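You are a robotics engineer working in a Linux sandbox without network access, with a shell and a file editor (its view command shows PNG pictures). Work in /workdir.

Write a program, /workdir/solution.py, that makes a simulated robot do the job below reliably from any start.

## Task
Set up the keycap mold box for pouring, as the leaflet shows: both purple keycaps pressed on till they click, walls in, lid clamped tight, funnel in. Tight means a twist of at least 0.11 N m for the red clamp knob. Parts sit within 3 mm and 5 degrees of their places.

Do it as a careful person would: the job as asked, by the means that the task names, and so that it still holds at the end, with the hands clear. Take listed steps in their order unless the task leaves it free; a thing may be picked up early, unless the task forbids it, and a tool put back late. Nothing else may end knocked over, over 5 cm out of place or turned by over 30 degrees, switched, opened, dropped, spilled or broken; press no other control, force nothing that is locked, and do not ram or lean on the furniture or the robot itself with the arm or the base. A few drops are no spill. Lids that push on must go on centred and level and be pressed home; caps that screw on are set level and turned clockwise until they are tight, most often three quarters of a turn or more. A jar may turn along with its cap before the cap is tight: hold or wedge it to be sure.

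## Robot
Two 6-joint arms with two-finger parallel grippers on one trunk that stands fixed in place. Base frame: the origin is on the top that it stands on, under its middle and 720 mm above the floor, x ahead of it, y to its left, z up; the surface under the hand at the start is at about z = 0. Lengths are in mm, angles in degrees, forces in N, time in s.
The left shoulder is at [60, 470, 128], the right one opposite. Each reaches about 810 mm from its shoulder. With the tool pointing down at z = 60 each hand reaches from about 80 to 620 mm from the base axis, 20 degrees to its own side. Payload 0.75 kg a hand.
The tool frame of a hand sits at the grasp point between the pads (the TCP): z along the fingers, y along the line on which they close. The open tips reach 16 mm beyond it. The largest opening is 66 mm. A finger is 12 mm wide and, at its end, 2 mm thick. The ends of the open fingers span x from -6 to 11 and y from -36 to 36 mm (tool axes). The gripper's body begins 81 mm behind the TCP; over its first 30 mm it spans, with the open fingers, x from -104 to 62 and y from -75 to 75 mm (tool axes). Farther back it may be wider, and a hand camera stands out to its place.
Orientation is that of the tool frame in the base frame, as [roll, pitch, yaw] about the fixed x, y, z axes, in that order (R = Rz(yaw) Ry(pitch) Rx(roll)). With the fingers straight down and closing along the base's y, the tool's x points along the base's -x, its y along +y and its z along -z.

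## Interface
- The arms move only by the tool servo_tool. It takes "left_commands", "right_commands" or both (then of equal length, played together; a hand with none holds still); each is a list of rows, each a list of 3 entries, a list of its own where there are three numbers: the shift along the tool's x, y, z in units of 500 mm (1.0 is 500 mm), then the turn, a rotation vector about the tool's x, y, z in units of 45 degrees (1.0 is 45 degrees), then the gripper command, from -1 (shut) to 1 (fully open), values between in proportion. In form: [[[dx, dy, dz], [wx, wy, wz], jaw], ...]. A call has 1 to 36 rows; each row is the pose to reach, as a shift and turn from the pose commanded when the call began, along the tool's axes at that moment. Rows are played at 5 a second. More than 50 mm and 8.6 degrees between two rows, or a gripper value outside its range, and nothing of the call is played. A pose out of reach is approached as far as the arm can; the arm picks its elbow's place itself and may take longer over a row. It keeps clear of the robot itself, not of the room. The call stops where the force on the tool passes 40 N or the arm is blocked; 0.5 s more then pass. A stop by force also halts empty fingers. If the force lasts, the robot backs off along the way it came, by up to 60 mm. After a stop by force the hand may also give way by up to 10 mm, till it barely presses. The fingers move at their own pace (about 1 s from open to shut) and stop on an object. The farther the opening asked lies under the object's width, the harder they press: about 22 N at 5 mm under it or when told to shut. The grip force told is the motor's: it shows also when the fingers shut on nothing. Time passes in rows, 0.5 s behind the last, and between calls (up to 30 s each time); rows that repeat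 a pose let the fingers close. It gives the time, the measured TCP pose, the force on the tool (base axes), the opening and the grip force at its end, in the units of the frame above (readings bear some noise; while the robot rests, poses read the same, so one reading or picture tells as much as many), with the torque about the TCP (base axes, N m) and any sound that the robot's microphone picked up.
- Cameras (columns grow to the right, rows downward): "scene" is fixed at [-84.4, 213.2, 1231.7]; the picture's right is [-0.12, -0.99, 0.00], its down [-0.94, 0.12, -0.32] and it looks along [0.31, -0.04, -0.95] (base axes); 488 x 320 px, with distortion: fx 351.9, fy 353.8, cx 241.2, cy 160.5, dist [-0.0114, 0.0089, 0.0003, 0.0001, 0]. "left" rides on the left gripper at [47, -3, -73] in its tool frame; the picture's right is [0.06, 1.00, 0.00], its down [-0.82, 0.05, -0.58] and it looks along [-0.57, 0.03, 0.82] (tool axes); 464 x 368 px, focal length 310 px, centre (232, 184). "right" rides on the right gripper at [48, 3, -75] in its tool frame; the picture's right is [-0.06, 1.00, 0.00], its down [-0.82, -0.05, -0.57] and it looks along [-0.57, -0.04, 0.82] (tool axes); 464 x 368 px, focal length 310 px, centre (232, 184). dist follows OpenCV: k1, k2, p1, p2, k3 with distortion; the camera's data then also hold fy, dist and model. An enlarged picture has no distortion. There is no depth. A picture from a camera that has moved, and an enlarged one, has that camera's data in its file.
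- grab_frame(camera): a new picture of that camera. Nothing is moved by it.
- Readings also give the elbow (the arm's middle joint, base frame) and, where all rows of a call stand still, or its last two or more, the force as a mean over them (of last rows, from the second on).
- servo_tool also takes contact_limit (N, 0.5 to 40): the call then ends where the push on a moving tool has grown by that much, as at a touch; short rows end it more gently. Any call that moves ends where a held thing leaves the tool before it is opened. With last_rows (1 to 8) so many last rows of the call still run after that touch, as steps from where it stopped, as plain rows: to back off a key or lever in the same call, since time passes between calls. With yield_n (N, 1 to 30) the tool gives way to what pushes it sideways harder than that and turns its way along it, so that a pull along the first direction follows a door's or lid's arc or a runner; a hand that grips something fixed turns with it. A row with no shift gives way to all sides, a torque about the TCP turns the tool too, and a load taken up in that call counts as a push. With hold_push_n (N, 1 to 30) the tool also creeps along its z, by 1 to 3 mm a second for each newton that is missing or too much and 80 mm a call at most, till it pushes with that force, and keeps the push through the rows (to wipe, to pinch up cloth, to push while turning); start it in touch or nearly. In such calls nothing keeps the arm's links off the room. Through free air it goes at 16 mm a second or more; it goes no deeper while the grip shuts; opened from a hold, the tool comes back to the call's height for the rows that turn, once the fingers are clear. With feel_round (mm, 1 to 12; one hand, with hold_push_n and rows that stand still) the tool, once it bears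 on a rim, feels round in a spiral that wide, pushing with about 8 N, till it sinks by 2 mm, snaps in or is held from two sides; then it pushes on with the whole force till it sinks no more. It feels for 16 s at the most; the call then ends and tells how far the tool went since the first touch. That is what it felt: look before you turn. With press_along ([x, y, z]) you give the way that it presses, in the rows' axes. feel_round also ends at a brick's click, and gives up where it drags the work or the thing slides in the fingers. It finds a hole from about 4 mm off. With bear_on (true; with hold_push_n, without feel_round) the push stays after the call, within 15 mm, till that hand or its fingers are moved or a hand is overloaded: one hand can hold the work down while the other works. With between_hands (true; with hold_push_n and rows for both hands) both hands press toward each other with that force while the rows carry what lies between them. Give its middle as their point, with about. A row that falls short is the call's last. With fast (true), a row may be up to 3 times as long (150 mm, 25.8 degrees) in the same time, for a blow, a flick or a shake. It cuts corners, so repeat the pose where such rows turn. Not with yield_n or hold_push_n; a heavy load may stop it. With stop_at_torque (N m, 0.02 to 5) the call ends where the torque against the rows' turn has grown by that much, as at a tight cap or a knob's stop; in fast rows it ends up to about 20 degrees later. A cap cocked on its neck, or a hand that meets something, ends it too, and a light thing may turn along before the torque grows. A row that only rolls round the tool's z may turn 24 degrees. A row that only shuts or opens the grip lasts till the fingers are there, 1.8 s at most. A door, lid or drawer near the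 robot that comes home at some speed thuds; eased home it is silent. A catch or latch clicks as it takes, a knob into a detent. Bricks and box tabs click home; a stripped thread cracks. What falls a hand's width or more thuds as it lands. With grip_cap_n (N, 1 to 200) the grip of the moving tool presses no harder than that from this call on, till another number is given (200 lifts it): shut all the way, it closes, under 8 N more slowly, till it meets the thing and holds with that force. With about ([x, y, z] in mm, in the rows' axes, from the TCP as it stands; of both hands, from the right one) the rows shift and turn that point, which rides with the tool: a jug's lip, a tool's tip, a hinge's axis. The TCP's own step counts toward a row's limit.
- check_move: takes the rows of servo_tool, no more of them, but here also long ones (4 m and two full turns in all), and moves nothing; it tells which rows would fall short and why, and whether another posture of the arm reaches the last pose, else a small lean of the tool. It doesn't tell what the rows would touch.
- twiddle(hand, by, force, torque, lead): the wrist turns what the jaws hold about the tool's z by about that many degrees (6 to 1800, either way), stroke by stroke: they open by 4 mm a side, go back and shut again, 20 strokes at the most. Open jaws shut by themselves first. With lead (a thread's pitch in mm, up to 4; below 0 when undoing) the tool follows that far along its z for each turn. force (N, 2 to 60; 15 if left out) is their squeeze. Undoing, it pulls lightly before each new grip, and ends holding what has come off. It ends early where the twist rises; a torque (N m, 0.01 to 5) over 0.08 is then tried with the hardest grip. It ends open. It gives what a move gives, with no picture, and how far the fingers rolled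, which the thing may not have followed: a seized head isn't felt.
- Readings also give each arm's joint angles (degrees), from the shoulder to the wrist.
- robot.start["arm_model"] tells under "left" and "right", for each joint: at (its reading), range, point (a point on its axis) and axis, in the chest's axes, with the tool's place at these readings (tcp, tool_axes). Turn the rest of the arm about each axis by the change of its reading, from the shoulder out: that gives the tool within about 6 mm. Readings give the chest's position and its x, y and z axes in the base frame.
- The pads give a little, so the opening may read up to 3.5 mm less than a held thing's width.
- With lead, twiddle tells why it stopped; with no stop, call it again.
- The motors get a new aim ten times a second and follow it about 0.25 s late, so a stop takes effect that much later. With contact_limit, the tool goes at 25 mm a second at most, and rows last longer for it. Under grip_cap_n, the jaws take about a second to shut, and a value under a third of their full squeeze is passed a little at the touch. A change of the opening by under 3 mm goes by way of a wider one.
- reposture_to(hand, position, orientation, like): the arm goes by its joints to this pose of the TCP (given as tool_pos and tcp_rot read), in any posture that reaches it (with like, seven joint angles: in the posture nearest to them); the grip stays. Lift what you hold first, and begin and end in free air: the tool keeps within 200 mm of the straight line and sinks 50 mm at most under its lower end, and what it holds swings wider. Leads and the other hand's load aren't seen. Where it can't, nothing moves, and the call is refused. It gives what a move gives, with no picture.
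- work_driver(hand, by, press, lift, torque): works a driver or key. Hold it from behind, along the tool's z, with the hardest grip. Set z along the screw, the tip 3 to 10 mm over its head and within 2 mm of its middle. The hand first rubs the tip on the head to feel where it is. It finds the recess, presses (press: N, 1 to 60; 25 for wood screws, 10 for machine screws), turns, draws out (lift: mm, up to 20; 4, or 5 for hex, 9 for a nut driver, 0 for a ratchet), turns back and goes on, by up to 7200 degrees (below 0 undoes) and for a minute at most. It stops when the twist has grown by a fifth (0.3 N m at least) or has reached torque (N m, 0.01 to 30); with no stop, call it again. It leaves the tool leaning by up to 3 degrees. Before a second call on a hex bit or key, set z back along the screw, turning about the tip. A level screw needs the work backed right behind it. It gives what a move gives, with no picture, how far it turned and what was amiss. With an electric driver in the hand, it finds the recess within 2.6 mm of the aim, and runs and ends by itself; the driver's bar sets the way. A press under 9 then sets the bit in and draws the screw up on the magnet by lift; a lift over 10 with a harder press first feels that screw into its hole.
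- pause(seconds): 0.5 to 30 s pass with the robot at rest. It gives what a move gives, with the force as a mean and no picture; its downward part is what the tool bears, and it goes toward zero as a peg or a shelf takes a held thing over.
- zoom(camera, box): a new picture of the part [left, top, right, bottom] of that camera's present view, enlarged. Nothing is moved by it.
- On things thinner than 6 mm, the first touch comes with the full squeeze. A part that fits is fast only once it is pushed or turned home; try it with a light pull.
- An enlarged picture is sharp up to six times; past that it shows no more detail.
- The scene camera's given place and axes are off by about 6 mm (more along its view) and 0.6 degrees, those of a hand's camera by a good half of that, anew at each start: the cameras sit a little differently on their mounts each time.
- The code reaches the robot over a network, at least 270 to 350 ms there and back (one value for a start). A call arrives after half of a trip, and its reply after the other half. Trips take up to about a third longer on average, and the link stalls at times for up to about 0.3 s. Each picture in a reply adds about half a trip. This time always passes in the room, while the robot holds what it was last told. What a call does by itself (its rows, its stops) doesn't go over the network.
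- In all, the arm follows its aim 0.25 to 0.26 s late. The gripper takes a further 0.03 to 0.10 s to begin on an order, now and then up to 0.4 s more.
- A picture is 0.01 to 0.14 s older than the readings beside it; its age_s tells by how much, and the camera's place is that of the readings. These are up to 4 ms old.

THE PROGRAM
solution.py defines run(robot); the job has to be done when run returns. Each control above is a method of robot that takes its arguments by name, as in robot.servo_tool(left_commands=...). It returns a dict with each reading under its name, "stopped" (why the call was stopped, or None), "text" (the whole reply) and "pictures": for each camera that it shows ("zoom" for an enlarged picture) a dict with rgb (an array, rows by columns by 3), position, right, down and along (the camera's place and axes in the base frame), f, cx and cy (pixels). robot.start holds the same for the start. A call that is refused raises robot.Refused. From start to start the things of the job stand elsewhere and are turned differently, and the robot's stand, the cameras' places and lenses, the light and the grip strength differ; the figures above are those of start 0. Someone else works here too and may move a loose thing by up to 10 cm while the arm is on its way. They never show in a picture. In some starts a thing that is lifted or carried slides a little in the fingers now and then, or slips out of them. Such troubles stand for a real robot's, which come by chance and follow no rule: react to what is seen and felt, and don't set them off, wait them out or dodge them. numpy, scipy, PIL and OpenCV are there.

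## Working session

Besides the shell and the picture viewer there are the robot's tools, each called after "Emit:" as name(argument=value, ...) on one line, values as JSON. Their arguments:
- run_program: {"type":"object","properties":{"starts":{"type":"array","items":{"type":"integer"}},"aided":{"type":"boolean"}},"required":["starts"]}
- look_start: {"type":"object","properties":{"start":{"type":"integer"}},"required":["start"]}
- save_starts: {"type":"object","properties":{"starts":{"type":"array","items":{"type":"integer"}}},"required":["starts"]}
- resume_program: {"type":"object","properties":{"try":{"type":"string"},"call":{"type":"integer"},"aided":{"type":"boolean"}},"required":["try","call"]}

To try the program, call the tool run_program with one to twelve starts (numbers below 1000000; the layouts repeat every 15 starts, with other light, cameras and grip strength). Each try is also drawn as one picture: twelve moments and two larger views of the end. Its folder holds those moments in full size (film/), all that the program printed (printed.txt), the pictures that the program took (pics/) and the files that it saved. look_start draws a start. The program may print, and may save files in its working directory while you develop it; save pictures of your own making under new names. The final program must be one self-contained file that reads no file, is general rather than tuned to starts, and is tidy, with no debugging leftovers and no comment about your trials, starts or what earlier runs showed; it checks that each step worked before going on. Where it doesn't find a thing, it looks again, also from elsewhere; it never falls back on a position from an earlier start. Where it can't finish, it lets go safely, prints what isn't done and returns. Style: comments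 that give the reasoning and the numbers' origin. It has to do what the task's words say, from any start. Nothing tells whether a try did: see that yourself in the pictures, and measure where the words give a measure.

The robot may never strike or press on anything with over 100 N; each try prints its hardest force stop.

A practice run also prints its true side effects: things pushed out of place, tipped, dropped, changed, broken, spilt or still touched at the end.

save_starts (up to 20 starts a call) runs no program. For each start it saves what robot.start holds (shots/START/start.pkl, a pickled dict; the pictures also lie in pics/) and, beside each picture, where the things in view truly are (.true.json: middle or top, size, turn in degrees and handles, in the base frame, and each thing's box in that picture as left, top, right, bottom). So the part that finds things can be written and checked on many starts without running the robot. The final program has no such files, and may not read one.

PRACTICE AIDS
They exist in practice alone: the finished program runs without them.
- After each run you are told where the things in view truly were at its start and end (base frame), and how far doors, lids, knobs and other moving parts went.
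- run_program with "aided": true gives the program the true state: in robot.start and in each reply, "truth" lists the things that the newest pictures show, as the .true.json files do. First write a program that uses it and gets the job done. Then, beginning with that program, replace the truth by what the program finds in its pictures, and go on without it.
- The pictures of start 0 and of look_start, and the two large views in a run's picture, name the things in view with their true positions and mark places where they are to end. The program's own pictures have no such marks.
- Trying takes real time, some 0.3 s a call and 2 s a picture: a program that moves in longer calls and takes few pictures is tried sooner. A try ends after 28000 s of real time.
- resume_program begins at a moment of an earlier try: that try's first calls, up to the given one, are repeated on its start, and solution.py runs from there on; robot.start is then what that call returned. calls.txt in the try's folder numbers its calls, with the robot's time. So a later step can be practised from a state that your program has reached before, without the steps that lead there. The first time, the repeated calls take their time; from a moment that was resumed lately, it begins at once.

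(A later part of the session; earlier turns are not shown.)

```bash
cd /workdir/dev && cat p4a_kinds.py p8_job.py
```

```text
# ======================================================================================
# The kinds of parts: how each looks, may lie and may be held, and where it goes
# ======================================================================================

Rest = collections.namedtuple("Rest", "attitude period")            # a way to lie; it repeats every `period` of yaw
Grasp = collections.namedtuple("Grasp", "pose width cost direct")   # the tool's pose in the part's frame


def grasps(point, width, bites, leans, closing=EY, approach=-EZ, direct=True, price=0.0):
    """Grasps whose fingertips end a bite beyond a point. A lean below zero lowers the camera's side.

    Only direct ones are fit for putting the part in; the others serve to set a fallen part upright.
    """
    found = []
    for lean, bite in itertools.product(leans, bites):
        along = apply(turn(closing, lean), approach)
        tool = pose(np.c_[np.cross(closing, along), closing, along], point) @ shift(-TIP_X, 0, bite - TIP_Z)
        cost = price + ((abs(lean) / 15) ** 1.5 if direct else 3) + 0.6 * (bites[0] - bite)
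        found.append(Grasp(tool, width, cost, direct))
    return found


class Kind:
    """`twins` are the turns that leave a part the same. `entry` is how far above its place it first
    meets what it goes into, and `seat` how far above its place pressing alone brings it."""

    def __init__(self, name, shape, paint, twins, rests, holds, places, entry, seat=0.0):
        self.name, self.shape, self.paint, self.grasps = name, shape, paint, holds
        self.places, self.entry, self.seat = places, entry, seat
        self.rests = [Rest(*rest) for rest in rests]
        self.twins = [turn(EZ, 360 * k / twins) for k in range(twins)]
        self.round = twins > 4
        corners = shape.corners
        self.middle = (corners.min(0) + corners.max(0)) / 2
        self.radius = np.linalg.norm(corners - self.middle, axis=1).max()

    def attitudes(self, rest, step):
        return [turn(EZ, yaw) @ rest.attitude for yaw in range(0, rest.period, step)]

    def levelled(self, T):
        """The resting attitude that is nearest to a pose."""
        if self.round:
            attitudes = [turn(EZ, heading(T[:3, 2]) + 90) @ rest.attitude for rest in self.rests]
            return min(attitudes, key=lambda attitude: angle(attitude[:3, 2], T[:3, 2]))
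        ups = [T[:3, :3] @ (rest.attitude @ twin)[2, :3] for rest in self.rests for twin in self.twins]
        return swing(max(ups, key=lambda up: up[2]), EZ) @ pose(T[:3, :3])

    def resting(self, attitude, point):
        """The pose of a part that rests at the height of a point, with its middle over it."""
        lowest = apply(attitude, self.shape.corners)[:, 2].min() - self.shape.corners[:, 2].min()
        return shift(*(point - np.r_[apply(attitude, self.middle)[:2], lowest])) @ attitude


UPRIGHT = np.eye(4)
LEANS = (-36, -24, -12, 0, 12, 24, 36)
STEEP = (-84, -66, -48, 48, 66, 84)
LID_LEVEL = PLATE_TOP + WALL_HEIGHT
LID_TOP = LID_LEVEL + LID_THICKNESS
SLOT_DEPTH = POST_TOP - PLATE_TOP


def wall_grasps(length, off_middle):
    return grasps((-off_middle, 0, 25), 5, (3, 1), LEANS)


# The angles of the rests are those at which two points of the shape touch the table.
KEYCAP = Kind("keycap", keycap_shape(), Paint(272, 18, 0.22), 4,
              [(UPRIGHT, 90), (turn(EX, 98.8), 360), (turn(EX, 126.5), 360)],
              grasps((0, 0, 5), 16.5, (2.5, 1, -0.5), LEANS) + grasps((0, 0, 5), 16.5, (2.5, 0), STEEP, direct=False)
              + [grasp for x in (4, -4) for grasp in grasps((x, 0, 5), 16.5, (1.5, 0), LEANS[1:-1], price=2.5)],
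              [shift(x, 0, 18.5) for x in (STEM_X, -STEM_X)], 4)
# The long wall is held 8 mm off its middle, so that the hand's camera sees both its ends.
LONG_WALL = Kind("long wall", wall_shape(81), Paint(163, 16, 0.22), 2, [(UPRIGHT, 180), (turn(EX, 90), 360)],
                 wall_grasps(81, 8), [shift(0, y, PLATE_TOP) for y in (24, -24)], SLOT_DEPTH)
SHORT_WALL = Kind("short wall", wall_shape(41), Paint(22, 5.5, 0.58), 2, [(UPRIGHT, 180), (turn(EX, 90), 360)],
                  wall_grasps(41, 0), [shift(x, 0, PLATE_TOP) @ turn(EZ, 90) for x in (44, -44)], SLOT_DEPTH)
LID = Kind("lid", lid_shape(), None, 2, [(UPRIGHT, 180)],
           grasps((0, 0, 3), 56.4, (2, 0.5, -1), LEANS),
           [shift(z=LID_LEVEL)], STUD_TOP - LID_LEVEL)
KNOB = Kind("knob", knob_shape(), Paint(2, 7, 0.38), 24, [(UPRIGHT, 1), (turn(EX, 90), 180)],
            grasps((0, 0, 7), 25.5, (3, 1), LEANS) + grasps((0, 0, 7), 25.5, (3,), STEEP, direct=False),
            [shift(x, 0, LID_TOP) for x in (STUD_X, -STUD_X)], STUD_TOP - LID_TOP, seat=THREAD)
FUNNEL = Kind("funnel", funnel_shape(), Paint(44, 7, 0.52), 24, [(UPRIGHT, 1), (turn(EX, 63), 360)],
              grasps((0, 0, 36.5), 42, (4,), (-48, *LEANS, 48)) + grasps((0, 0, 36.5), 42, (4,), STEEP, direct=False),
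              [shift(z=LID_TOP - 11)], 11)
KINDS = [KEYCAP, LONG_WALL, SHORT_WALL, LID, KNOB, FUNNEL]      # in the leaflet's order
# ======================================================================================
# Planning how a part gets to its place
# ======================================================================================

Plan = collections.namedtuple("Plan", "cost arm grasp pick opening")
RELEASE = 6.0       # how much wider than a part the fingers open to let go of it
KNOB_OPENING = 37.0
# Ways to get the fingers round a part, for ever tighter spots: the room on each side of the part, how far
# the fingertips may stop short by coming to rest on something, their least gap to others, and the cost.
SQUEEZES = [(7.5, 0, 1.2, 0), (4.5, 0, 1.2, 1.5), (2.8, 0, 1.2, 4), (2.8, 0, -0.5, 8), (3.5, 3.8, 0, 10)]


def above(T, low):
    """T raised so far that `low`, the height of its load's lowest point, clears everything."""
    return shift(z=max(CLEAR_HEIGHT - low, 25)) @ T


def drawn_back(T):
    """The tool drawn back along its fingers till their tips clear everything."""
    return T @ shift(z=-np.clip((CLEAR_HEIGHT + TIP_Z - T[2, 3]) / max(-T[2, 2], 0.6), 50, 110))


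def strain(arm, poses, least=0):
    """What it costs an arm to take these poses: nothing with joints to spare, no end out of reach."""
    room = np.inf
    for T in poses:
        room = min(room, arm.room(T))
        if room < least:
            return np.inf
    return max(12 - room, 0) / 6 + abs(arm.solve(poses[0])[5]) / 300


def points_down(T):
    """Whether the fingers are at most 56 degrees from straight down, with the jaws about level."""
    return T[2, 2] < -0.56 and abs(T[2, 1]) < 0.55


class Planner(Bench):
    def pick_options(self, arm, thing, grasp, without):
        """The cheapest way for an arm to take a thing in one grasp: cost, tool pose, opening."""
        options = []
        for T in filter(points_down, (thing.pose @ twin @ grasp.pose for twin in thing.kind.twins)):
            cost = strain(arm, [T, drawn_back(T), shift(z=60) @ T]) + abs(T[2, 1]) * 6
            if cost < np.inf:
                options.append((cost + np.abs(arm.solve(T) - arm.joints)[3:].max() / 200, T))
        best = np.inf, None, None
        sunk = np.clip(-self.height(thing), 0, 5) if options else 0
        options.sort(key=lambda option: option[0])
        for (cost, T), (spare, give, gap, price) in itertools.product(options, SQUEEZES):
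            cost, opening, P = cost + price, min(grasp.width + 2 * spare, OPEN), shift(z=sunk + give) @ T
            if cost < best[0] and all(self.clearance(P @ shift(z=-back), opening, without) > gap for back in (0, 8, 30, 80)):
                cost += max(6 - self.clearance(shift(z=4) @ P, opening, without), 0) / 2
                if cost < best[0]:
                    best = cost, T, opening
        return best

    def place_options(self, arm, kind, held, width, target, without=None, lenient=0.0):
        """The cheapest way to bring a held part (its pose in the tool's frame) to a target: cost, twin.

        A part is never held just as planned, so once it is held the margins are cut by `lenient` mm.
        """
        best = np.inf, None
        opening, low = min(width + RELEASE, OPEN), apply(target, kind.shape.corners)[:, 2].min()
        for twin in kind.twins:
            T = target @ twin @ inv(held)
            path = [T, above(T, low), shift(z=kind.entry + 25) @ T, drawn_back(T)]
            cost = strain(arm, path, -5 if lenient else 0) + abs(T[2, 1]) * 6 if points_down(T) else np.inf
            if (cost < best[0] and self.clearance(T, width, without) > 1.5 - lenient
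                    and all(self.clearance(P, opening, without) > -0.5 - lenient for P in path)):
                cost += max(4 - self.clearance(shift(z=3) @ T, opening, without), 0) / 2
                if cost < best[0]:
                    best = cost, twin
        return best

    def stations(self, thing):
        """Poses in which a part may be set down: on free spots near it, near the mold and between the arms."""
        kind = thing.kind
        # The spots lie on the board and on the table in front of it and behind it.
        points = apply(self.board.pose, list(itertools.product(range(-260, 261, 20), range(-180, 181, 20), [0])))
        points = points[points[:, 0] > 110]
        inside = self.inside_board(points)
        points[:, 2] = BOARD_TOP * (inside > 0)
        gaps = [other.shape.gaps(apply(inv(other.pose), points + 9 * EZ))
                for other in self.things(thing) if other is not self.board]
        on_racks = self.board.shape.gaps(apply(inv(self.board.pose), points + 9 * EZ)) < 1
        gaps.append(np.linalg.norm(points[:, None] - points[on_racks], axis=2).min(1, initial=200) + 10)
        room = np.min(gaps + [np.abs(inside) + 25], axis=0) - kind.radius
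        free = points[room > min(35, room.max() - 10)]
        spots = {np.linalg.norm(free - near, axis=1).argmin() for near in (thing.middle, self.mold.middle, (280, 0, 0))}
        return [Thing(kind.shape, kind.resting(attitude, free[spot]), kind)
                for spot in spots for rest in kind.rests for attitude in kind.attitudes(rest, 30)]

    def holds(self, kind):
        return list(itertools.product(self.arms, sorted(kind.grasps, key=lambda grasp: grasp.cost)))

    def finishing_cost(self, arm, grasp, thing, place):
        if not grasp.direct:
            return np.inf
        return self.place_options(arm, thing.kind, inv(grasp.pose), grasp.width, self.mold.pose @ place, thing)[0]

    def detours(self, thing, place):
        """Ways by stations, worked out back from the place.

        Gives the stations, what it costs to go on from each, and what it costs to go on from each hold.
        """
        stations, holds = self.stations(thing), self.holds(thing.kind)
        links = np.array([[self.pick_options(arm, station, grasp, thing)[0] + grasp.cost for arm, grasp in holds]
                          for station in stations])
        onward = np.array([self.finishing_cost(arm, grasp, thing, place) for arm, grasp in holds])
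        for _ in range(4):
            leaving = (links + onward).min(1) + 10
            onward = np.minimum(onward, (links + leaving[:, None]).min(0))
        return stations, leaving, onward

    def plan(self, thing, place, present=None):
        """How to take a part so that it gets to its place at the least cost, or None. A change of arms costs extra."""
        holds = self.holds(thing.kind)

        def cheapest(onward):
            best = Plan(np.inf, None, None, None, None)
            for index, (arm, grasp) in enumerate(holds):
                cost = grasp.cost + 2.5 * (present not in (None, arm))
                if cost < best.cost and (cost := cost + onward(index)) < best.cost:
                    taking, T, opening = self.pick_options(arm, thing, grasp, thing)
                    if cost + taking < best.cost:
                        best = Plan(cost + taking, arm, grasp, T, opening)
            return best if best.arm else None

        return (cheapest(lambda index: self.finishing_cost(*holds[index], thing, place))
                or cheapest(self.detours(thing, place)[2].__getitem__))

    def station_for(self, arm, place):
        """Where to set down the held part so that it gets on best; failing that, where it was taken."""
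        load, best = arm.load, (np.inf, arm.source)
        stations, leaving, _ = self.detours(Thing(load.shape, arm.pose @ load.pose, load.kind), place)
        for cost, station in sorted(zip(np.minimum(leaving, 100), stations), key=lambda way: way[0]):
            if cost < best[0]:
                putting, twin = self.place_options(arm, load.kind, load.pose, arm.grasp.width, station.pose, lenient=3)
                if cost + putting < best[0]:
                    best = cost + putting, station.pose @ twin
        return best[1]

    def roll_range(self, arm, T):
        """The widest range of the wrist's roll, in steps of 5 degrees, that keeps the hand at a knob clear."""
        def clear(roll):
            P = arm.rolled(T, roll)
            return all(arm.room(Q) > 0 and self.clearance(Q, KNOB_OPENING, self.mold) > 4 for Q in (P, drawn_back(P)))

        runs = [list(rolls) for free, rolls in itertools.groupby(range(-160, 161, 5), clear) if free]
        return max(runs, key=len, default=[])
```

```bash
cd /workdir/dev && cat p7_bench.py
```

```text
# ======================================================================================
# The bench: what stands where, and moving the arms clear of it
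# ======================================================================================

WORK_AREA = np.array([[-20, -420], [600, 640]])     # the table top between the arms, as far as they reach
CLEAR_HEIGHT = 90.0                                 # above the studs and above everything that lies about


class Thing:
    """Something on the bench or in the fingers. Its anchor is its pose when that was best known."""

    def __init__(self, shape, T, kind=None, score=1.0):
        self.shape, self.pose, self.anchor, self.kind, self.score = shape, T, T, kind, score

    @property
    def solid(self):
        return self.shape, self.pose

    @property
    def middle(self):
        return apply(self.pose, self.kind.middle if self.kind else (0, 0, 20))

    @property
    def corners(self):
        return apply(self.pose, self.shape.corners)


# A gauge as an arm saw it: its pose in the tool's frame, and the root of that pose's inverse covariance.
Sighting = collections.namedtuple("Sighting", "arm thing joints seen root")


def in_work_area(point):
    return bool(np.all((point[:2] > WORK_AREA[0]) & (point[:2] < WORK_AREA[1])))


def far_apart(features, first, count):
    """The indices of up to `count` rows that differ as much as they can, beginning with a given one."""
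    chosen = [int(first)]
    while len(chosen) < min(count, len(features)):
        chosen.append(int(np.argmax(np.linalg.norm(features[:, None] - features[chosen], axis=2).min(1))))
    return chosen


def scene_picture(robot):
    """The scene camera's view of the work area, put together from tiles enlarged three times."""
    whole = robot.grab_frame(camera="scene")["pictures"]["scene"]
    coarse = Picture(whole)
    outline = coarse.project([(x, y, z) for x in WORK_AREA[:, 0] for y in WORK_AREA[:, 1] for z in (0, 100)]
                             + [(520, 500, 270)])
    low, high = np.clip([outline.min(0), outline.max(0)], 0, coarse.size - 1).astype(int)
    tile, size = coarse.size / 3, tuple(int(n) for n in 3 * (high - low))
    centre = 3 * (np.array([whole["cx"], whole["cy"]]) - low)
    plain = cv2.resize(coarse.rgb[low[1]:high[1], low[0]:high[0]], size).astype(np.float32)
    canvas = plain.copy()
    counts = np.ceil((high - low) / tile - 0.05).astype(int)
    for corner in itertools.product(*(np.linspace(low[a], max(high[a] - tile[a], low[a]), counts[a]) for a in (0, 1))):
        corner = np.minimum(corner, coarse.size - tile)
        part = robot.zoom(camera="scene", box=np.r_[corner, corner + tile].tolist())["pictures"]["zoom"]
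        ratio = 3 * whole["f"] / part["f"]
        warp = np.c_[ratio * np.eye(2), centre - 0.5 - ratio * (np.array([part["cx"], part["cy"]]) - 0.5)]
        image = cv2.warpAffine(part["rgb"][:, :, :3], warp, size, flags=cv2.INTER_CUBIC, borderMode=cv2.BORDER_REPLICATE)
        covered = cv2.dilate(cv2.warpAffine(np.ones(part["rgb"].shape[:2], np.uint8), warp, size), np.ones((7, 7))) > 0
        # Each tile has its own exposure; the plain picture gives a common one.
        canvas[covered] = image[covered] * np.median((plain[covered].sum(1) + 1) / (image[covered].sum(1) + 1.0))
    return Picture(dict(whole, rgb=np.clip(canvas, 0, 255).astype(np.uint8), f=3 * whole["f"], cx=centre[0], cy=centre[1]))


def parking(arm, eye):
    """The pose, drawn in over its own side, in which an arm hides the least of the bench from the scene camera."""
    bench = np.array(list(itertools.product(range(60, 521, 20), range(-330, 431, 20), [10])))
    x, y, _ = arm.chain.shoulder
    poses = [shift(x, y, 300) @ turn(EZ, outward * np.sign(y)) @ shift(x=reach) @ turn(EY, 180)
             for reach in (190, 260, 335) for outward in (55, 30, 80)]
    return min(poses, key=lambda T: arm.chain.bulk(arm.solve(T)).hides(bench, eye).sum())


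class Bench:
    def __init__(self, robot):
        self.robot = robot
        self.arms = [Arm(robot, side) for side in ("left", "right")]
        self.parkings = {arm: parking(arm, np.array(robot.start["pictures"]["scene"]["position"])) for arm in self.arms}
        self.trunk = Thing(trunk_shape(), np.eye(4))
        self.leaflet = self.board = self.mold = None        # the mold is the base with all that is on it
        self.loose = []
        self.fitted = []                    # (kind, place) of the parts on the mold
        self.mirages = []                   # the parts that the scene camera showed and a hand's did not
        self.scene_error = np.eye(4)

    # ---------------------------------------------------------------- room to move

    def things(self, without=None):
        return [thing for thing in [self.trunk, self.leaflet, self.board, self.mold] + self.loose
                if thing is not None and thing is not without]

    def clearance(self, T, opening, without=None, load=None):
        """How far (up to 40 mm) the hand at a pose, with what it carries, is from everything."""
        near = apply(T, finger_points(round(opening)))
        if load is not None:
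            near = np.vstack([near, apply(T, load.corners)])
        body = apply(T, BODY_POINTS)
        things = self.things(without)
        corners = apply(inv(T), np.vstack([thing.corners for thing in things]))
        gap = min(near[:, 2].min(), body[:, 2].min() - 2, hand_shape(round(opening)).distance(corners))
        for thing in things:
            back = inv(thing.pose)
            # The body's points are 15 mm apart, and the leaflet's place is known only roughly.
            spare = 15 if thing is self.leaflet else 0
            gap = min(gap, thing.shape.distance(apply(back, near), 40 + spare) - spare,
                      thing.shape.distance(apply(back, body), 46 + spare) - 6 - spare)
        return gap

    def inside_board(self, points):
        """How far points are inside the board's outline; below zero they are over the table."""
        return np.min(BOARD_HALF - np.abs(apply(inv(self.board.pose), points)[..., :2]), axis=-1)

    def ground(self, point):
        """The height of what lies under a point: the table, the board or the mold."""
        heights = np.arange(0, 75, 0.5)
        column = apply(inv(self.mold.pose), np.c_[np.tile(point[:2], (len(heights), 1)), heights])
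        return max((heights * (self.mold.shape.gaps(column) < 0.2)).max(), BOARD_TOP * (self.inside_board(point) > 0))

    def on_rails(self, thing):
        return thing.kind is LID and norm(apply(inv(self.board.pose), thing.middle)[:2] - RAILS) < 40

    def height(self, thing):
        """How far a thing seems to float above the table or the board."""
        corners = thing.corners
        points = np.vstack([a + (corners - a) * share for a in corners[:8] for share in np.linspace(0.1, 1, 10)])
        return (points[:, 2] - BOARD_TOP * (self.inside_board(points) > 0)).min() - thing.shape.corners[:, 2].min()

    def travel(self, arm, T):
        """Bring the hand to a pose above the things, lifting the arm on the way as far as it needs."""
        start, goal = arm.joints, arm.solve(T)
        count = int(np.ceil(max(np.abs(goal - start).max() / 7, apart(arm.pose, T)[0] / 36, 1)))
        best = None
        for lift in (0, 4, 8, 14, 22, 32):
            raised = np.array([0, -lift, 0, 0, lift * (max(start[4], goal[4]) + lift < 120), 0])
            steps = int(np.ceil(lift / 4))
            path = [*np.linspace(start, start + raised, steps + 1), *np.linspace(start + raised, goal + raised, count + 1)[1:],
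                    *np.linspace(goal + raised, goal, steps + 1)[1:]]
            poses = [arm.chain.forward(q + arm.offsets) for q in path]
            gaps = [min(self.clearance(P, arm.jaw, load=arm.load), P[2, 3] - 60) for P in poses]
            margin = min(gaps) - min(gaps[0] - 2, gaps[-1] - 2, 20)
            if best is None or margin > best[0]:
                best = margin, path
            if margin > 0:
                break
        if best[0] < 0: note("tight travel", best[0])
        arm.follow(best[1][1:])
        if apart(arm.pose, T)[0] > 25:
            raise Trouble(f"the {arm.side} arm didn't get where it was sent")

    def park(self, arm):
        if apart(arm.pose, self.parkings[arm])[0] > 30:
            self.travel(arm, self.parkings[arm])

    def use(self, arm):
        """Make room for an arm by parking the other."""
        for other in self.arms:
            if other is not arm:
                self.park(other)

    def viewpoints(self, arm, target, distance):
        """Poses, clear of everything, in which the hand's camera has a point just above the fingertips."""
        sight = arm.mount[:3, :3] @ arm.frame.ray((arm.frame.centre[0], 95))
        poses = []
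        for yaw, (pitch, roll) in itertools.product(range(0, 360, 30), ((0, 0), (-22, 12), (-22, -12), (18, 0), (-35, 0))):
            T = turn(EZ, yaw) @ turn(EY, 180 + pitch) @ turn(EX, roll)
            T = shift(*(target - apply(T, arm.mount[:3, 3] + distance * sight))) @ T
            if arm.room(T) > 2 and T[2, 3] > CLEAR_HEIGHT + TIP_Z and self.clearance(T, OPEN, load=arm.load) > 25:
                poses.append(T)
        return poses

    # ---------------------------------------------------------------- looking

    def overview(self):
        """The scene camera's picture, with both arms out of the way."""
        for arm in self.arms:
            self.park(arm)
        picture = scene_picture(self.robot)
        picture.camera = self.scene_error @ picture.camera
        picture.blockers = [self.trunk.solid] + [(arm.chain.bulk(arm.joints), np.eye(4)) for arm in self.arms]
        return picture

    def views(self, point, count, distance=215):
        """Pictures of a point from up to `count` sides, the steepest first, by the arm that gets round it best."""
        arm, poses = max(((arm, self.viewpoints(arm, point, distance)) for arm in self.arms),
                         key=lambda choice: len(choice[1]))
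        eyes = np.array([(T @ arm.mount)[:3, 3] for T in poses])
        for index in far_apart(eyes, eyes[:, 2].argmax(), count) if poses else ():
            self.use(arm)
            arm.jaw = OPEN if arm.load is None else 0
            self.travel(arm, poses[index])
            yield arm.look()

    def survey(self):
        """Find what the scene camera shows. Its place is only roughly known, so all is 20 mm off at worst."""
        def seek(shape, around, *where):
            found = search(shape, picture, around, *where)
            return Thing(shape, picture.slide(found.pose, around[2, 3]), score=found.score)

        picture = self.overview()
        facing = turn(EZ, -90)      # the leaflet and the board stand so that the robot can read them
        self.leaflet = seek(leaflet_shape(), shift(520, 450, 0) @ facing, (130, 230), range(-24, 25, 3), 8)
        self.board = seek(board_shape(), shift(290, 100, 0) @ facing, (130, 230), range(-18, 19, 2), 8)
        self.board.pose = flat(self.board.pose)
        self.mold = seek(base_shape(), shift(240, 80, 6), (220, 280), range(0, 180, 6), 6)
        self.loose = []
        for kind in KINDS:
            if not self.notice(kind, picture) and kind is LID:      # an arm may hide it; its rails are the first place to look
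                self.loose.append(Thing(LID.shape, self.board.pose @ shift(*RAILS, RAIL_TOP), LID, 0.0))
        note("survey", [round(t.score, 2) for t in self.things()[1:4]], [(t.kind.name, round(t.score, 2), round(tilt(t.pose))) for t in self.loose])
        show(picture, [t.solid for t in self.things()[1:]], "scene")

    def spot_lid(self, picture):
        """The lid is as white as the table, so only its edges tell. It is sought on its rails first."""
        anywhere = ((shift(*picture.on_level(picture.size / 2, BOARD_TOP)), (130, 130)) if picture.arm
                    else (shift(280, 60, BOARD_TOP), (220, 360)))
        for around, *where in ((self.board.pose @ shift(*RAILS, RAIL_TOP), (24, 24), range(-15, 16, 5), 3),
                               (*anywhere, range(0, 180, 5), 6)):
            found = search(LID.shape, picture, around, *where, [self.mold.solid])
            found = found._replace(pose=picture.slide(found.pose, around[2, 3]))
            # The mold's plate and walls are as long as the lid, and so look like it.
            if found.score > 0.6 and found.count > 200 and norm((found.pose - self.mold.pose)[:2, 3]) > 60:
                return [found]
        return []

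    def notice(self, kind, picture):
        """Enter the loose parts of one kind that a picture shows, and return them."""
        def level_at(pixel):
            for level in self.mold.pose[2, 3] + np.array([LID_TOP, LID_LEVEL, PLATE_TOP]):
                if abs(self.ground(picture.on_level(pixel, level + 5)) - level) < 4.5:
                    return level
            return BOARD_TOP / 2

        # The leaflet has pictures of the parts, and parts that are in their places are not loose.
        ignored = [self.leaflet.solid] + [(kind.shape, self.mold.pose @ shift(z=height) @ place)
                                          for other, place in self.fitted if other is kind for height in (0, kind.seat)]
        fits = self.spot_lid(picture) if kind is LID else spot(kind, picture, level_at, [self.mold.solid], ignored)
        close = picture.arm is not None
        seen = [Thing(kind.shape, found.pose, kind, found.score) for found in fits if found.score > (0.25 if close else 0.12)]
        seen = [new for new in seen if in_work_area(new.middle)
                and (close or all(old.kind is not kind or norm(old.middle - new.middle) > 20 for old in self.mirages))]
        self.loose = [old for old in self.loose if old.kind is not kind
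                      or all(norm(old.middle - new.middle) > 28 for new in seen)] + seen
        return seen

    def settle(self, thing, picture, reach):
        """Refine a loose part's pose. A picture tells depth and tilt poorly, so resting on something is preferred."""
        def refined(start, spread):
            return fit(kind.shape, start, picture, reach, spread, kind.paint, [self.mold.solid])

        kind = thing.kind
        free = refined(thing.pose, (6, 6, 6, 12, 12, 12))
        middle = apply(free.pose, kind.middle)
        pixel, choices = picture.project(middle), [(free.score - 0.1, free)]
        note("  free", round(free.score, 2), free.count, d6(free.pose, thing.pose), "tilt", tilt(free.pose), "z", free.pose[2, 3])
        ground = self.ground(middle)
        levels = {ground} | ({0, BOARD_TOP} if abs(self.inside_board(middle)) < 12 else set())
        for level in [RAIL_TOP] if self.on_rails(thing) else levels:
            found = refined(on_ray(kind, kind.levelled(free.pose), picture, pixel, level), (6, 6, 0.4, 0.2, 0.2, 8))
            choices.append((found.score + 0.03 * (level == ground), found))
            note("  level", level, round(found.score, 2), d6(found.pose, thing.pose), "z", found.pose[2, 3])
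        gap = self.height(Thing(kind.shape, free.pose))
        if abs(gap) < 9:        # it may lean on the board's edge
            start = shift(*(picture.on_level(pixel, middle[2] - gap) - middle)) @ free.pose
            found = refined(start, (6, 6, 0.4, 6, 6, 8))
            choices.append((found.score - 0.07, found))
            note("  leaning", round(found.score, 2), d6(found.pose, thing.pose), "tilt", tilt(found.pose))
        best = max(choices, key=lambda choice: choice[0])[1]
        thing.pose, thing.score = best.pose, best.score

    def locate(self, thing, picture, others=()):
        """Fit the mold or the lid anew in a hand's picture. Tells whether it was found."""
        def slid(T):
            """Pushed about, it keeps its height and tilt, which one picture tells poorly."""
            start = pose((swing(T[:3, 2], thing.anchor[:3, 2]) @ T)[:3, :3], picture.slide(T, thing.anchor[2, 3])[:3, 3])
            return fit(thing.shape, start, picture, 4, (4, 4, 1, 0.4, 0.4, 2), others=others)

        best, free = slid(thing.pose), track(thing.shape, thing.pose, picture, others)
        if free.score > best.score + 0.05:
            best = best_of([best, slid(free.pose)])
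        note("  located", round(best.score, 2), best.count, d6(best.pose, thing.pose), "free", round(free.score, 2), d6(free.pose, best.pose) if free.score > best.score + 0.05 else "")
        if free.score > max(best.score + 0.08, 0.7) and best_of([best, free]) is free:
            best, thing.anchor = free, free.pose
        show(picture, [(thing.shape, best.pose), *others], f"located {best.score:.2f}")
        if best.score > 0.55:
            thing.pose = best.pose
        return best.score > 0.55

    def seek_mold(self):
        """Find the mold anew after it has been moved. The smallest turn keeps its two ends apart."""
        picture = self.overview()
        found = search(self.mold.shape, picture, self.mold.anchor, (170, 170), range(-90, 90, 6), 6)
        note("mold sought", round(found.score, 2), d6(found.pose, self.mold.pose))
        self.mold.pose = picture.slide(found.pose, self.mold.anchor[2, 3])
        if not any(self.locate(self.mold, picture) for picture in self.views(self.mold.middle, 3)):
            raise Trouble("the mold is not to be seen")

    # ---------------------------------------------------------------- calibrating

    def sightings(self, arm, gauges):
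        """See the gauges in postures that differ as much as they can: six of the handier one, two of the other."""
        rounds = [(thing, max((self.viewpoints(arm, thing.middle, distance) for distance in (215, 290)),
                              key=lambda poses: min(len(poses), 24))) for thing in gauges]
        for (thing, poses), count in zip(sorted(rounds, key=lambda one: -min(len(one[1]), 24)), (6, 2)):
            if not poses:
                continue
            joints = np.array([arm.solve(T) for T in poses]) * [1, 1, 1, 2, 2, 0.5]
            chosen = far_apart(joints, np.argmin(np.abs(joints[:, 3]) + np.abs(joints[:, 5])), count)
            for number, index in enumerate(chosen[:1] + sorted(chosen[1:], key=lambda i: joints[i, 5])):
                self.travel(arm, poses[index])
                picture = arm.look_at(thing.corners, 70 if number < 2 else 12)
                found = fit(thing.shape, track(thing.shape, thing.pose, picture).pose, picture, 2)
                note("  view", arm.side, thing is self.mold, round(found.score, 2), found.count, d6(found.pose, thing.pose))
                show(picture, [(thing.shape, found.pose)], "gauge")
                if found.score > 0.62:
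                    # No picture is trusted to better than 0.3 mm and 0.2 degrees.
                    spread = np.linalg.inv(found.weight) + np.diag(np.r_[[0.3] * 3, np.radians([0.2] * 3)] ** 2)
                    thing.pose = found.pose
                    yield Sighting(arm, thing, arm.joints, inv(arm.pose) @ found.pose,
                                   np.linalg.cholesky(np.linalg.inv(spread)).T)

    def solve_offsets(self, sightings):
        """Find the joints' offsets with which all sightings show each gauge at one place, resting where it should.

        Gives how far each sighting is off, as a multiple of what is to be expected.
        """
        usual = np.array([0.8, 0.6, 0.6, 1.0, 1.0, 3.0])      # degrees, from the task's 2 to 6 at the fingers
        guesses = {one.thing: one.thing.pose for one in sightings}
        levels = [RAIL_TOP if self.on_rails(thing) else T[2, 3] - self.height(thing) for thing, T in guesses.items()]

        def misses(x):
            x = x.reshape(-1, 6)
            for arm, offsets in zip(self.arms, x):
                arm.offsets = offsets.copy()
            for (thing, T), step in zip(guesses.items(), x[2:]):
                thing.pose = nudge(T, step * [1, 1, 1, 0.01, 0.01, 0.01])
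            return np.concatenate([root @ difference(arm.chain.forward(q + arm.offsets) @ seen, thing.pose)
                                   for arm, thing, q, seen, root in sightings] + list(x[:2] / usual)
                                  + [[(thing.pose[2, 3] - level) / 0.7 for thing, level in zip(guesses, levels)]])

        start = np.concatenate([arm.offsets for arm in self.arms] + [np.zeros(6 * len(guesses))])
        left = misses(least_squares(misses, start).x)[:6 * len(sightings)]
        return np.sqrt(np.mean(left.reshape(-1, 6) ** 2, axis=1))

    def calibrate(self):
        """Find the errors of both arms and of the scene camera from pictures of the mold and the lid."""
        gauges = [self.mold] + [thing for thing in self.loose if thing.kind is LID]
        surveyed = {thing: thing.pose for thing in self.things(self.trunk)}
        sightings = []
        for arm in reversed(self.arms):
            self.use(arm)
            for sighting in self.sightings(arm, gauges):
                sightings.append(sighting)
                self.solve_offsets(sightings)
            # A wrong fit, or a gauge that someone has moved, stands out from the rest.
            while sightings and (misfits := self.solve_offsets(sightings)).max() > 3.5:
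                note("  dropped", misfits)
                del sightings[misfits.argmax()]
            if sum(one.arm is arm for one in sightings) < 4:
                raise Trouble(f"the {arm.side} arm's pictures don't agree")
            # The gauges' shift tells the scene camera's error for all things, unless they have been moved.
            seen = {one.thing for one in sightings}
            errors = [error for thing in seen if norm(error := (thing.pose - surveyed[thing])[:2, 3]) < 28]
            self.scene_error = shift(*np.mean(errors or [(0, 0)], axis=0))
            for thing, T in surveyed.items():
                thing.pose = thing.anchor = thing.pose if thing in seen else self.scene_error @ T
            note("calibrated", arm.side, misfits, [a.offsets for a in self.arms], [(t.pose[:3, 3], round(tilt(t.pose), 1)) for t in gauges], errors)

    def get_ready(self):
        """Calibrate the cameras and the arms, and find the things."""
        self.scene_error = np.eye(4)
        for arm in self.arms:
            arm.offsets = np.zeros(6)
            # The black fingers don't show against something dark; the arm is then moved to bare table.
            if not arm.find_mount(arm.look()):
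                note("mount doubtful", arm.side)
                self.park(arm)
                arm.find_mount(arm.look())
        self.survey()
        self.calibrate()
```

```bash
cd /workdir/dev && cat p6_arm.py p4b_find.py; cat rec.py st.py n.sh
```

```text
# A joint rests short of its aim: by its sag under the arm's weight, and by its slack against its
# last motion, from friction. Degrees, from comparing aims with readings after free moves; the
# shoulder's figures hold at 400 mm of reach and grow with it.
SAG = np.array([0.0, -0.95, -0.42, 0.0, 0.0, 0.05])
SLACK = np.array([0.18, 0.66, 0.42, 0.18, 0.24, 0.2])


class Trouble(Exception):
    """A step went wrong; the text says how."""


class Arm:
    """One arm and its camera. Poses are true ones: the readings with the joints' offsets added."""

    def __init__(self, robot, side):
        self.robot, self.side = robot, side
        self.chain = Chain(robot.start["arm_model"][side], robot.start["chest position"])
        self.offsets = np.zeros(6)
        self.read(robot.start)
        self.aim = self.joints + self.lag(self.joints)      # what the motors are believed to have been told last
        self.goal = self.pose               # where that aim was meant to bring the tool
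        self.jaw = OPEN
        self.load = None                    # the part in the fingers, with its pose in the tool's frame
        self.grasp = self.source = None     # the grasp in which it was taken, and its pose before that
        self.clicked = False                # whether the microphone has picked up a click
        self.given_mount = inv(self.pose) @ given_camera(robot.start["pictures"][side])
        self.mount = self.given_mount
        self.frame = Picture(robot.start["pictures"][side], np.eye(4))

    def read(self, reply):
        rotation = Rotation.from_euler("xyz", reply[self.side + "_tcp_rot"], degrees=True).as_matrix()
        self.joints = self.chain.inverse(pose(rotation, reply[self.side + "_tool_pos"]))
        self.opening = reply[self.side + "_gripper_width"]
        self.reply = reply

    @property
    def pose(self):
        return self.chain.forward(self.joints + self.offsets)

    def solve(self, T):
        return self.chain.inverse(T) - self.offsets

    def rolled(self, T, roll):
        """A pose turned about the tool's axis, so that the wrist's roll has a given angle."""
        return self.chain.forward(np.r_[self.solve(T)[:5], roll] + self.offsets)

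    def room(self, T):
        """How many degrees the joints have to spare at a pose; below zero it is out of reach."""
        q = self.solve(T)
        return min((q - LOWEST).min(), (HIGHEST - q).min())

    def play(self, aims, **options):
        """Send joint aims as rows, within the rows' limits. Tells whether all were played."""
        poses = [self.chain.forward(self.aim)]
        for aim in aims:
            poses += line(poses[-1], self.chain.forward(aim), 48, 8.2)
        for first in range(0, len(poses) - 1, 36):
            if not self.send([inv(poses[first]) @ T for T in poses[first + 1:first + 37]], **options):
                return False
        self.aim = aims[-1]
        return True

    def send(self, steps, **options):
        """Play poses, given from the one last commanded, as one call. Tells whether all were played."""
        jaw = float(np.clip(2 * self.jaw / OPEN - 1, -1, 1))
        rows = [[(T[:3, 3] / 500).tolist(), (np.degrees(rotvec(T)) / 45).tolist(), jaw] for T in steps]
        self.read(self.robot.servo_tool(**{self.side + "_commands": rows}, **options))
        self.clicked |= any(word in str(self.reply.get("heard")) for word in ("snap", "click"))
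        if self.reply.get("heard"): note("HEARD", self.reply["heard"])
        if self.reply["stopped"]:
            note("STOP", self.reply["stopped"])
            self.aim, self.goal = self.joints + self.lag(self.joints), self.pose
        return not self.reply["stopped"]

    def roll(self, degrees, rate, **options):
        """Turn the wrist alone, clockwise seen from behind, by `rate` degrees a row. Tells whether it got through."""
        while abs(degrees) > 0.1:
            part = np.clip(degrees, -min(170, 35 * rate), min(170, 35 * rate))
            angles = np.linspace(0, part, int(np.ceil(abs(part) / rate)) + 1)[1:]
            if not self.send([turn(EZ, a) for a in angles], **options):
                return False
            self.aim, self.goal = self.aim - np.r_[np.zeros(5), part], self.pose
            degrees -= part
        return True

    @property
    def twist(self):
        """The torque (N m) against a clockwise roll, with the wrist's own friction."""
        return -float(self.pose[:3, 2] @ self.reply[self.side + "_torque"])

    @property
    def push(self):
        """The force (N) with which the hand presses down, with the joints' friction."""
        return self.reply[self.side + "_wrist_force"][2]

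    def lag(self, q, way=0):
        """How far past q to aim for the joints to come to q, moving this way (each from -1 to 1)."""
        reach = self.chain.upper * np.sin(np.radians(q[1] + self.chain.kink)) + self.chain.fore * np.sin(np.radians(q[1] + q[2]))
        return (SAG + SLACK * way) * np.array([1, max(reach, 200) / 400, 1, 1, 1, 1])

    def play_freely(self, aims):
        if not self.play(aims):
            raise Trouble(f"the {self.side} arm was stopped on its way ({self.reply['stopped']})")

    def follow(self, path):
        """Go through joint positions in free air, aiming past each by what the joints fall short."""
        ways = np.clip(np.diff([self.joints] + list(path), axis=0) / 0.2, -1, 1)
        aims = [q + self.lag(q, way) for q, way in zip(path, ways)]
        self.play_freely(aims + aims[-1:])
        # The robot doesn't tell its aim, but in free air that lies within the slack of the reading.
        self.aim = np.clip(self.aim, *(self.joints + self.lag(self.joints, way) for way in (-1, 1)))
        self.goal = self.pose

    def move(self, T, step=30.0):
        """Go straight to a pose in free air, `step` mm a row."""
        self.follow([self.solve(P) for P in line(self.pose, T, step)])

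    def approach(self, T, back, stay=False):
        """Come to a pose exactly, from `back` (a vector) before it.

        Friction makes small reversals unpredictable, so every joint comes from one side, in ever
        shorter steps, and each step is corrected by what the one before fell short. If the hand is to
        go on from there, each joint arrives the way that it will go on. If it is to stay, the pull
        against friction is taken off, or it would creep on as the fingers work.
        """
        goal = self.solve(T)
        lead = self.solve(shift(*back) @ T) - goal
        trend = lead if stay else goal - self.solve(shift(*(-2 * back)) @ T)
        side = np.where(trend > [0, SLACK[1], 0, 0, 0, 0], 1, -1)       # in doubt, the shoulder comes from above
        lead = side * np.maximum(side * lead, 3 * SLACK)
        self.move(self.chain.forward(goal + lead + self.offsets))
        bias = self.lag(goal, -side)
        for share in (0.55, 0.27, 0.1, 0.0):
            self.play_freely([goal + share * lead + bias] * 2)
            bias = bias + 0.8 * (goal + share * lead - self.joints)
        if stay:
            self.play_freely([self.aim + self.lag(goal) - self.lag(goal, -side)])
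        self.goal = T

    def go_on(self, *goals, step=2.0):
        """Go on from the last exact goal through others, with the same allowance for the joints' lag.

        On what is in its way the tool presses with 1 to 3.4 N for each mm that it stays short.
        """
        bias = self.aim - self.solve(self.goal)
        aims = [self.solve(P) + bias for A, B in zip((self.goal,) + goals, goals) for P in line(A, B, step)]
        self.goal = goals[-1]
        self.play_freely(aims + aims[-1:])

    def set_jaw(self, width):
        """Open or shut the fingers, and give them the second that this takes."""
        self.jaw = width
        self.play_freely([self.aim] * 5)

    def look(self, box=None):
        """A picture from the hand's camera, or an enlarged one of a part of its view."""
        if box is None:
            data = self.robot.grab_frame(camera=self.side)["pictures"][self.side]
        else:
            data = self.robot.zoom(camera=self.side, box=[float(v) for v in box])["pictures"]["zoom"]
        # The picture carries the camera's place by the readings, so these are fresh as well.
        self.joints = self.chain.inverse(given_camera(data) @ inv(self.given_mount))
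        picture = Picture(data, self.pose @ self.mount)
        picture.arm, picture.blockers = self, [(hand_shape(round(min(self.opening, OPEN))), self.pose)]
        return picture

    def look_at(self, points, margin=20):
        """A picture enlarged so far that these points just fill it, four times at the most."""
        pixels = np.clip(self.frame.project(apply(inv(self.pose @ self.mount), points)), 0, self.frame.size)
        low, high = pixels.min(0) - margin, pixels.max(0) + margin
        half = self.frame.size * np.clip(np.max((high - low) / self.frame.size), 0.25, 1) / 2
        middle = np.clip((low + high) / 2, half, self.frame.size - half)
        return self.look(np.r_[middle - half, middle + half] if half[0] < 0.45 * self.frame.size[0] else None)

    def find_mount(self, picture):
        """Find where the camera truly sits on the hand, from a picture of the open fingers. Tells whether surely."""
        picture.camera, picture.blockers = self.given_mount, []
        starts = [shift(*(self.given_mount[:3, 2] * depth + EY * across))
                  for depth in (-10, 0, 10) for across in (-3, 3)]
        best = best_of(fit(hand_shape(OPEN), start, picture, 6, (6, 6, 10, 1, 1, 1)) for start in starts)
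        self.mount = inv(best.pose) @ self.given_mount
        note("mount", self.side, round(best.score, 2), d6(self.mount, self.given_mount))
        return best.score > 0.8
# ======================================================================================
# Finding things whose place isn't known
# ======================================================================================


def edge_maps(picture, blur):
    """For eight directions, where the picture has a clear edge across that direction, give or take `blur` px."""
    image = cv2.GaussianBlur(picture.smooth, (0, 0), max(0.25 * blur, 0.3))
    dx, dy = (cv2.Sobel(image, cv2.CV_32F, a, 1 - a, scale=1 / 8) for a in (1, 0))
    xx, xy, yy = (dx * dx).sum(2), (dx * dy).sum(2), (dy * dy).sum(2)
    direction = 0.5 * np.arctan2(2 * xy, xx - yy)
    contrast = np.sqrt(xx + yy) / (25 + image.mean(2)) * np.hypot(1, 0.3 * blur)
    merit = np.clip((contrast - 0.008) / 0.04, 0, 1)
    merit[cv2.dilate(picture.silhouette(picture.blockers).astype(np.uint8), np.ones((9, 9))) > 0] = 0
    size = 2 * int(0.6 * blur) + 1
    maps = []
    for k in range(8):
        near = cv2.dilate(merit * np.cos(direction - np.float32(k * np.pi / 8)) ** 16, np.ones((size, size)))
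        near = cv2.GaussianBlur(near, (0, 0), 0.4 * blur)
        # In a cluttered part of the picture there are edges everywhere, so they tell less.
        maps.append(near - 0.6 * cv2.blur(near, (6 * size + 1,) * 2))
    return np.pad(np.array(maps), ((0, 0), (1, 1), (1, 1)))


def search(shape, picture, around, span, turns, step, others=(), tries=5):
    """Find a shape that stands up to `span` (x, y) from a pose, turned by one of `turns` about the vertical."""
    centre = around[:3, 3]
    grid = np.array([(x, y, 0) for x in np.arange(-span[0], span[0] + 1, step)
                     for y in np.arange(-span[1], span[1] + 1, step)])
    maps = edge_maps(picture, max(step * picture.scale(centre), 2.0))
    moved = (grid @ picture.camera[:3, :3]).astype(np.float32)
    guesses = []
    for degrees in turns:
        T = nudge(around, np.r_[0, 0, 0, 0, 0, np.radians(degrees)])
        eye = apply(inv(T), picture.eye)
        places, tangents, outs, _, rim, _ = shape.outline(eye)
        keep = np.flatnonzero(~shape.hides(places + 0.05 * outs, eye) & (rim | (rim.mean() < 0.2)))
        keep = keep[::1 + len(keep) // 130]
        points = apply(T, places[keep])
        along = picture.project(apply(T, places[keep] + tangents[keep])) - picture.project(points)
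        bins = np.round(np.arctan2(along[:, 0], -along[:, 1]) * 8 / np.pi).astype(int) % 8
        c = apply(inv(picture.camera), points).astype(np.float32)[None] + moved[:, None]
        pixels = c[..., :2] * (picture.f / np.maximum(c[..., 2:], 1)) + (picture.centre + 1.5).astype(np.float32)
        pixels = np.clip(pixels, 0, picture.size + 1).astype(np.int32)
        scores = maps[bins, pixels[..., 1], pixels[..., 0]].mean(1)
        guesses += [(scores[i], shift(*grid[i]) @ T) for i in np.argsort(-scores)[:20]]
    starts = []
    for _, T in sorted(guesses, key=lambda guess: -guess[0]):
        if len(starts) < tries and all(apart(T, other)[0] > 2.5 * step or apart(T, other)[1] > 12 for other in starts):
            starts.append(T)
    return best_of(fit(shape, T, picture, 1.5 * step, spread=(15, 15, 8, 3, 3, 6), others=others) for T in starts)


def track(shape, T, picture, others=()):
    """Find the mold or the lid near a pose, or as far from it as someone may have moved it.

    Slid along its length, either still scores up to 0.7 by its long edges, so only a high score ends the search.
    """
    best = fit(shape, T, picture, 7, (8, 8, 8, 5, 5, 6), others=others)
    for enough, span, turns, step in ((0.9, 30, range(-12, 13, 4), 3), (0.75, 130, range(-90, 90, 5), 5)):
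        if best.score < enough:
            best = best_of([best, search(shape, picture, T, (span, span), turns, step, others)])
    return best


def on_ray(kind, attitude, picture, pixel, level):
    """The pose of a part that rests in this attitude at a level, with its middle seen at a pixel."""
    T = kind.resting(attitude, level * EZ)
    return shift(*picture.on_level(pixel, apply(T, kind.middle)[2])[:2]) @ T


def match_blob(kind, picture, blob, level, others):
    """The fit of a part to a blob of its colour, scored by its edges and by how well it covers the blob."""
    rows, columns = np.nonzero(blob)
    size = int(kind.radius * picture.scale(picture.on_level((columns[0], rows[0]), level)))
    left, top, right, bottom = window = np.clip(
        [columns.min() - size, rows.min() - size, columns.max() + size, rows.max() + size], 0, np.tile(picture.size, 2))
    free = ~picture.silhouette(picture.blockers, window)
    blob = cv2.morphologyEx(blob[top:bottom, left:right].astype(np.uint8), cv2.MORPH_CLOSE, np.ones((1 + size // 2,) * 2)) > 0

    def covered(T):
        return picture.silhouette([(kind.shape, T)], window) & free

    def centre(mask):
        return np.argwhere(mask).sum(0)[::-1] / max(mask.sum(), 1) + (left, top)

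    def overlap(T):
        """Most parts stand upright, so other poses count a little less."""
        mask = covered(T)
        return (mask & blob).sum() / (mask | blob).sum() * np.interp(tilt(T), (8, 50), (1.0, 0.9))

    def centred(attitude):
        first = on_ray(kind, attitude, picture, centre(blob), level)
        return on_ray(kind, attitude, picture, 2 * centre(blob) - centre(covered(first)), level)

    starts = []
    resting = [kind.attitudes(rest, 15) for rest in kind.rests]
    leaning = [attitude @ turn(axis, 22) for attitude in resting[0] for axis in (EX, -EX, EY, -EY)]     # on the board's edge
    for attitudes in resting + [leaning]:
        starts += sorted(((overlap(T), T) for T in map(centred, attitudes)), key=lambda start: -start[0])[:4]
    most = max(share for share, _ in starts)
    fits = [fit(kind.shape, T, picture, 0.15 * kind.radius + 1.5, (10, 10, 4, 8, 8, 15), kind.paint, others)
            for share, T in starts if share >= 0.75 * most]
    return best_of(found._replace(score=found.score * overlap(found.pose)) for found in fits)


def spot(kind, picture, level_at, others=(), ignored=()):
    """Find the parts of one kind by their colour and shape. Gives a list of fits.

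    level_at tells how high a part seen at a pixel lies. What the `ignored` things cover is left out.
    """
    masked = cv2.dilate(picture.silhouette(ignored).astype(np.uint8), np.ones((7, 7))) > 0
    mask = (paint_score(picture.smooth, kind.paint) > 0.5) & ~picture.silhouette(picture.blockers) & ~masked
    mask = cv2.morphologyEx(mask.astype(np.uint8), cv2.MORPH_OPEN, np.ones((2, 2)))
    count, labels, boxes, centres = cv2.connectedComponentsWithStats(mask)
    found = []
    for label in range(1, count):
        _, _, width, height, area = boxes[label]
        size = kind.radius * picture.scale(picture.on_level(centres[label], 15))
        left, top, right, bottom = np.maximum(np.r_[centres[label] - 5 * size, centres[label] + 5 * size], 0).astype(int)
        # A part covers 1 to 3 times its radius squared, and comes twice at the most. Far more of its
        # colour round it is cloth or the like; a blob far too small is a speck or a glint.
        if (size > 4 and area > 0.15 * size ** 2 and mask[top:bottom, left:right].sum() < 7.5 * size ** 2
                and 0.6 * size < max(width, height) < 3.5 * size):
            found.append(match_blob(kind, picture, labels == label, level_at(centres[label]), others))
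    return found


import pickle, time, os
LOG = []
class Rec:
    """development recorder"""
    def __init__(s, robot): s._r = robot; s.start = robot.start; s.Refused = robot.Refused; s.truth = {}; s.note(robot.start); s.n = 0
    def note(s, r):
        for a in (r.get('truth') or []): s.truth[(a['name'], a.get('id', tuple(np.round(a['centre'], -1))))] = a
    def __getattr__(s, name):
        f = getattr(s._r, name)
        def call(**kw):
            r = f(**kw); s.n += 1; s.last = r
            LOG.append(dict(n=s.n, call=name, kw={k: v for k, v in kw.items() if 'commands' not in k}, r={k: v for k, v in r.items() if k != 'pictures'}))
            return r
        return call
def keep(name, obj): pickle.dump(obj, open(name + '.pkl', 'wb'))
def pic_data(p): return dict(rgb=p.rgb, f=p.f, cx=p.centre[0] + .5, cy=p.centre[1] + .5, position=p.eye, right=p.camera[:3, 0], down=p.camera[:3, 1], along=p.camera[:3, 2])
np.set_printoptions(precision=2, suppress=True, linewidth=200)
def tool_at(x, y, z, yaw=0, lean=0): return shift(x, y, z) @ turn(EZ, yaw) @ turn(EY, 180 + lean)
def d6(A, B): return difference(A, B) * [1, 1, 1, 57.3, 57.3, 57.3]
NOTES = []
ROBOT = []
def note(*a):
    with open('notes.txt', 'a') as f: print(ROBOT[0].n if ROBOT else '', *[round(float(x), 2) if isinstance(x, float) else x for x in a], file=f)
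SHOWN = []
def show(picture, items, text=''):
    k = len(SHOWN); SHOWN.append(1); im = cv2.resize(picture.rgb, None, fx=1.5, fy=1.5, interpolation=cv2.INTER_CUBIC)
    for j, (shape, T) in enumerate(items):
        pl, px, ac, to, rim, _ = visible_edges(shape, T, picture, [it for i, it in enumerate(items) if i != j])
        for p in px[::2]: cv2.circle(im, tuple(np.round(((p + 0.5) * 1.5 - 0.5) * 16).astype(int)), 13, [(0, 255, 0), (255, 255, 0), (255, 0, 255), (0, 255, 255)][j % 4], -1, cv2.LINE_AA, 4)
    cv2.putText(im, f'{k} {text}', (4, im.shape[0] - 8), 0, .6, (255, 255, 255), 2)
    cv2.imwrite(f'v{k:03d}.jpg', im[:, :, ::-1]); note(f'v{k:03d}', text)
    keep(f'v{k:03d}', dict(pic=pic_data(picture), items=[T for s, T in items], tool=picture.blockers[0][1] if picture.arm else None, opening=2 * abs(picture.blockers[0][0].edges[0, 1]) if picture.arm else None, text=text))

NAMES = {'keycap': 'keycap', 'long wall': 'long mold', 'short wall': 'short mold', 'lid': 'mold lid', 'knob': 'knob', 'funnel': 'funnel'}
def truth(thing, arm, mold=None, held=None):
    tr = ROBOT[0].last.get('truth')
    if not tr: return
    mid = thing.middle if mold is None else apply(arm.pose, thing.middle if held is None else apply(held, thing.kind.middle))
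    c = [a for a in tr if NAMES[thing.kind.name] in a['name']]
    if not c: return
    a = min(c, key=lambda a: norm(mid - a['centre'])); b = [b for b in tr if 'box base' in b['name']]
    if mold is None or not b: return note('    TRUE', a['centre'], a['yaw'], a['tilt'], 'est-true', mid - a['centre'])
    b = b[0]; rel = apply(turn(EZ, -b['yaw']), np.array(a['centre']) - b['centre']) + [0, 0, 33]
    note('    TRUE rel', rel, 'yaw', a['yaw'] - b['yaw'], 'tilt', a['tilt'], 'base', b['centre'], b['yaw'], b['tilt'], 'est rel', apply(inv(mold.pose), mid))
DUMPS = []
def dump(J):
    DUMPS.append(1)
    if J.mold is None: return
    keep(f'state{len(DUMPS)}', dict(arms=[dict(offsets=a.offsets, mount=a.mount, joints=a.joints) for a in J.arms], leaflet=J.leaflet.pose, board=J.board.pose, mold=J.mold.pose,
        loose=[(t.kind.name, t.pose, t.score) for t in J.loose], fitted=[(k.name, p) for k, p in J.fitted]))
def run(robot):
    robot = Rec(robot); ROBOT.append(robot)
    try: work(robot)
    finally: keep('log', LOG)
exec(open('/workdir/dev/lib.py').read())
def state_job(run,n,layout):
    S=pickle.load(open(f'/workdir/shots/{layout}/start.pkl','rb'))
    class R: start=S
    J=Job(R); d=pickle.load(open(glob.glob(f'/workdir/runs/{run}/state{n}.pkl')[0],'rb'))
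    K={k.name:k for k in KINDS}
    for a,s in zip(J.arms,d['arms']): a.offsets,a.mount,a.joints=s['offsets'],s['mount'],s['joints']
    J.leaflet=Thing(leaflet_shape(),d['leaflet']); J.board=Thing(board_shape(),d['board']); J.mold=Thing(base_shape(),d['mold'])
    J.loose=[Thing(K[n].shape,T,K[n],s) for n,T,s in d['loose']]
    for n,p in d['fitted']: J.mold.shape.add(K[n].shape,p); J.fitted.append((K[n],p))
    return J
#!/bin/bash
# n.sh run from to [grep -v pattern]
awk -v a=$2 -v b=$3 '$1>=a && $1<=b' /workdir/runs/$1/notes.txt | sed 's/np.float64//g; s/  */ /g; s/\[ /[/g; s/ \]/]/g' | grep -Ev "${4:-^$}" | cut -c1-150
```

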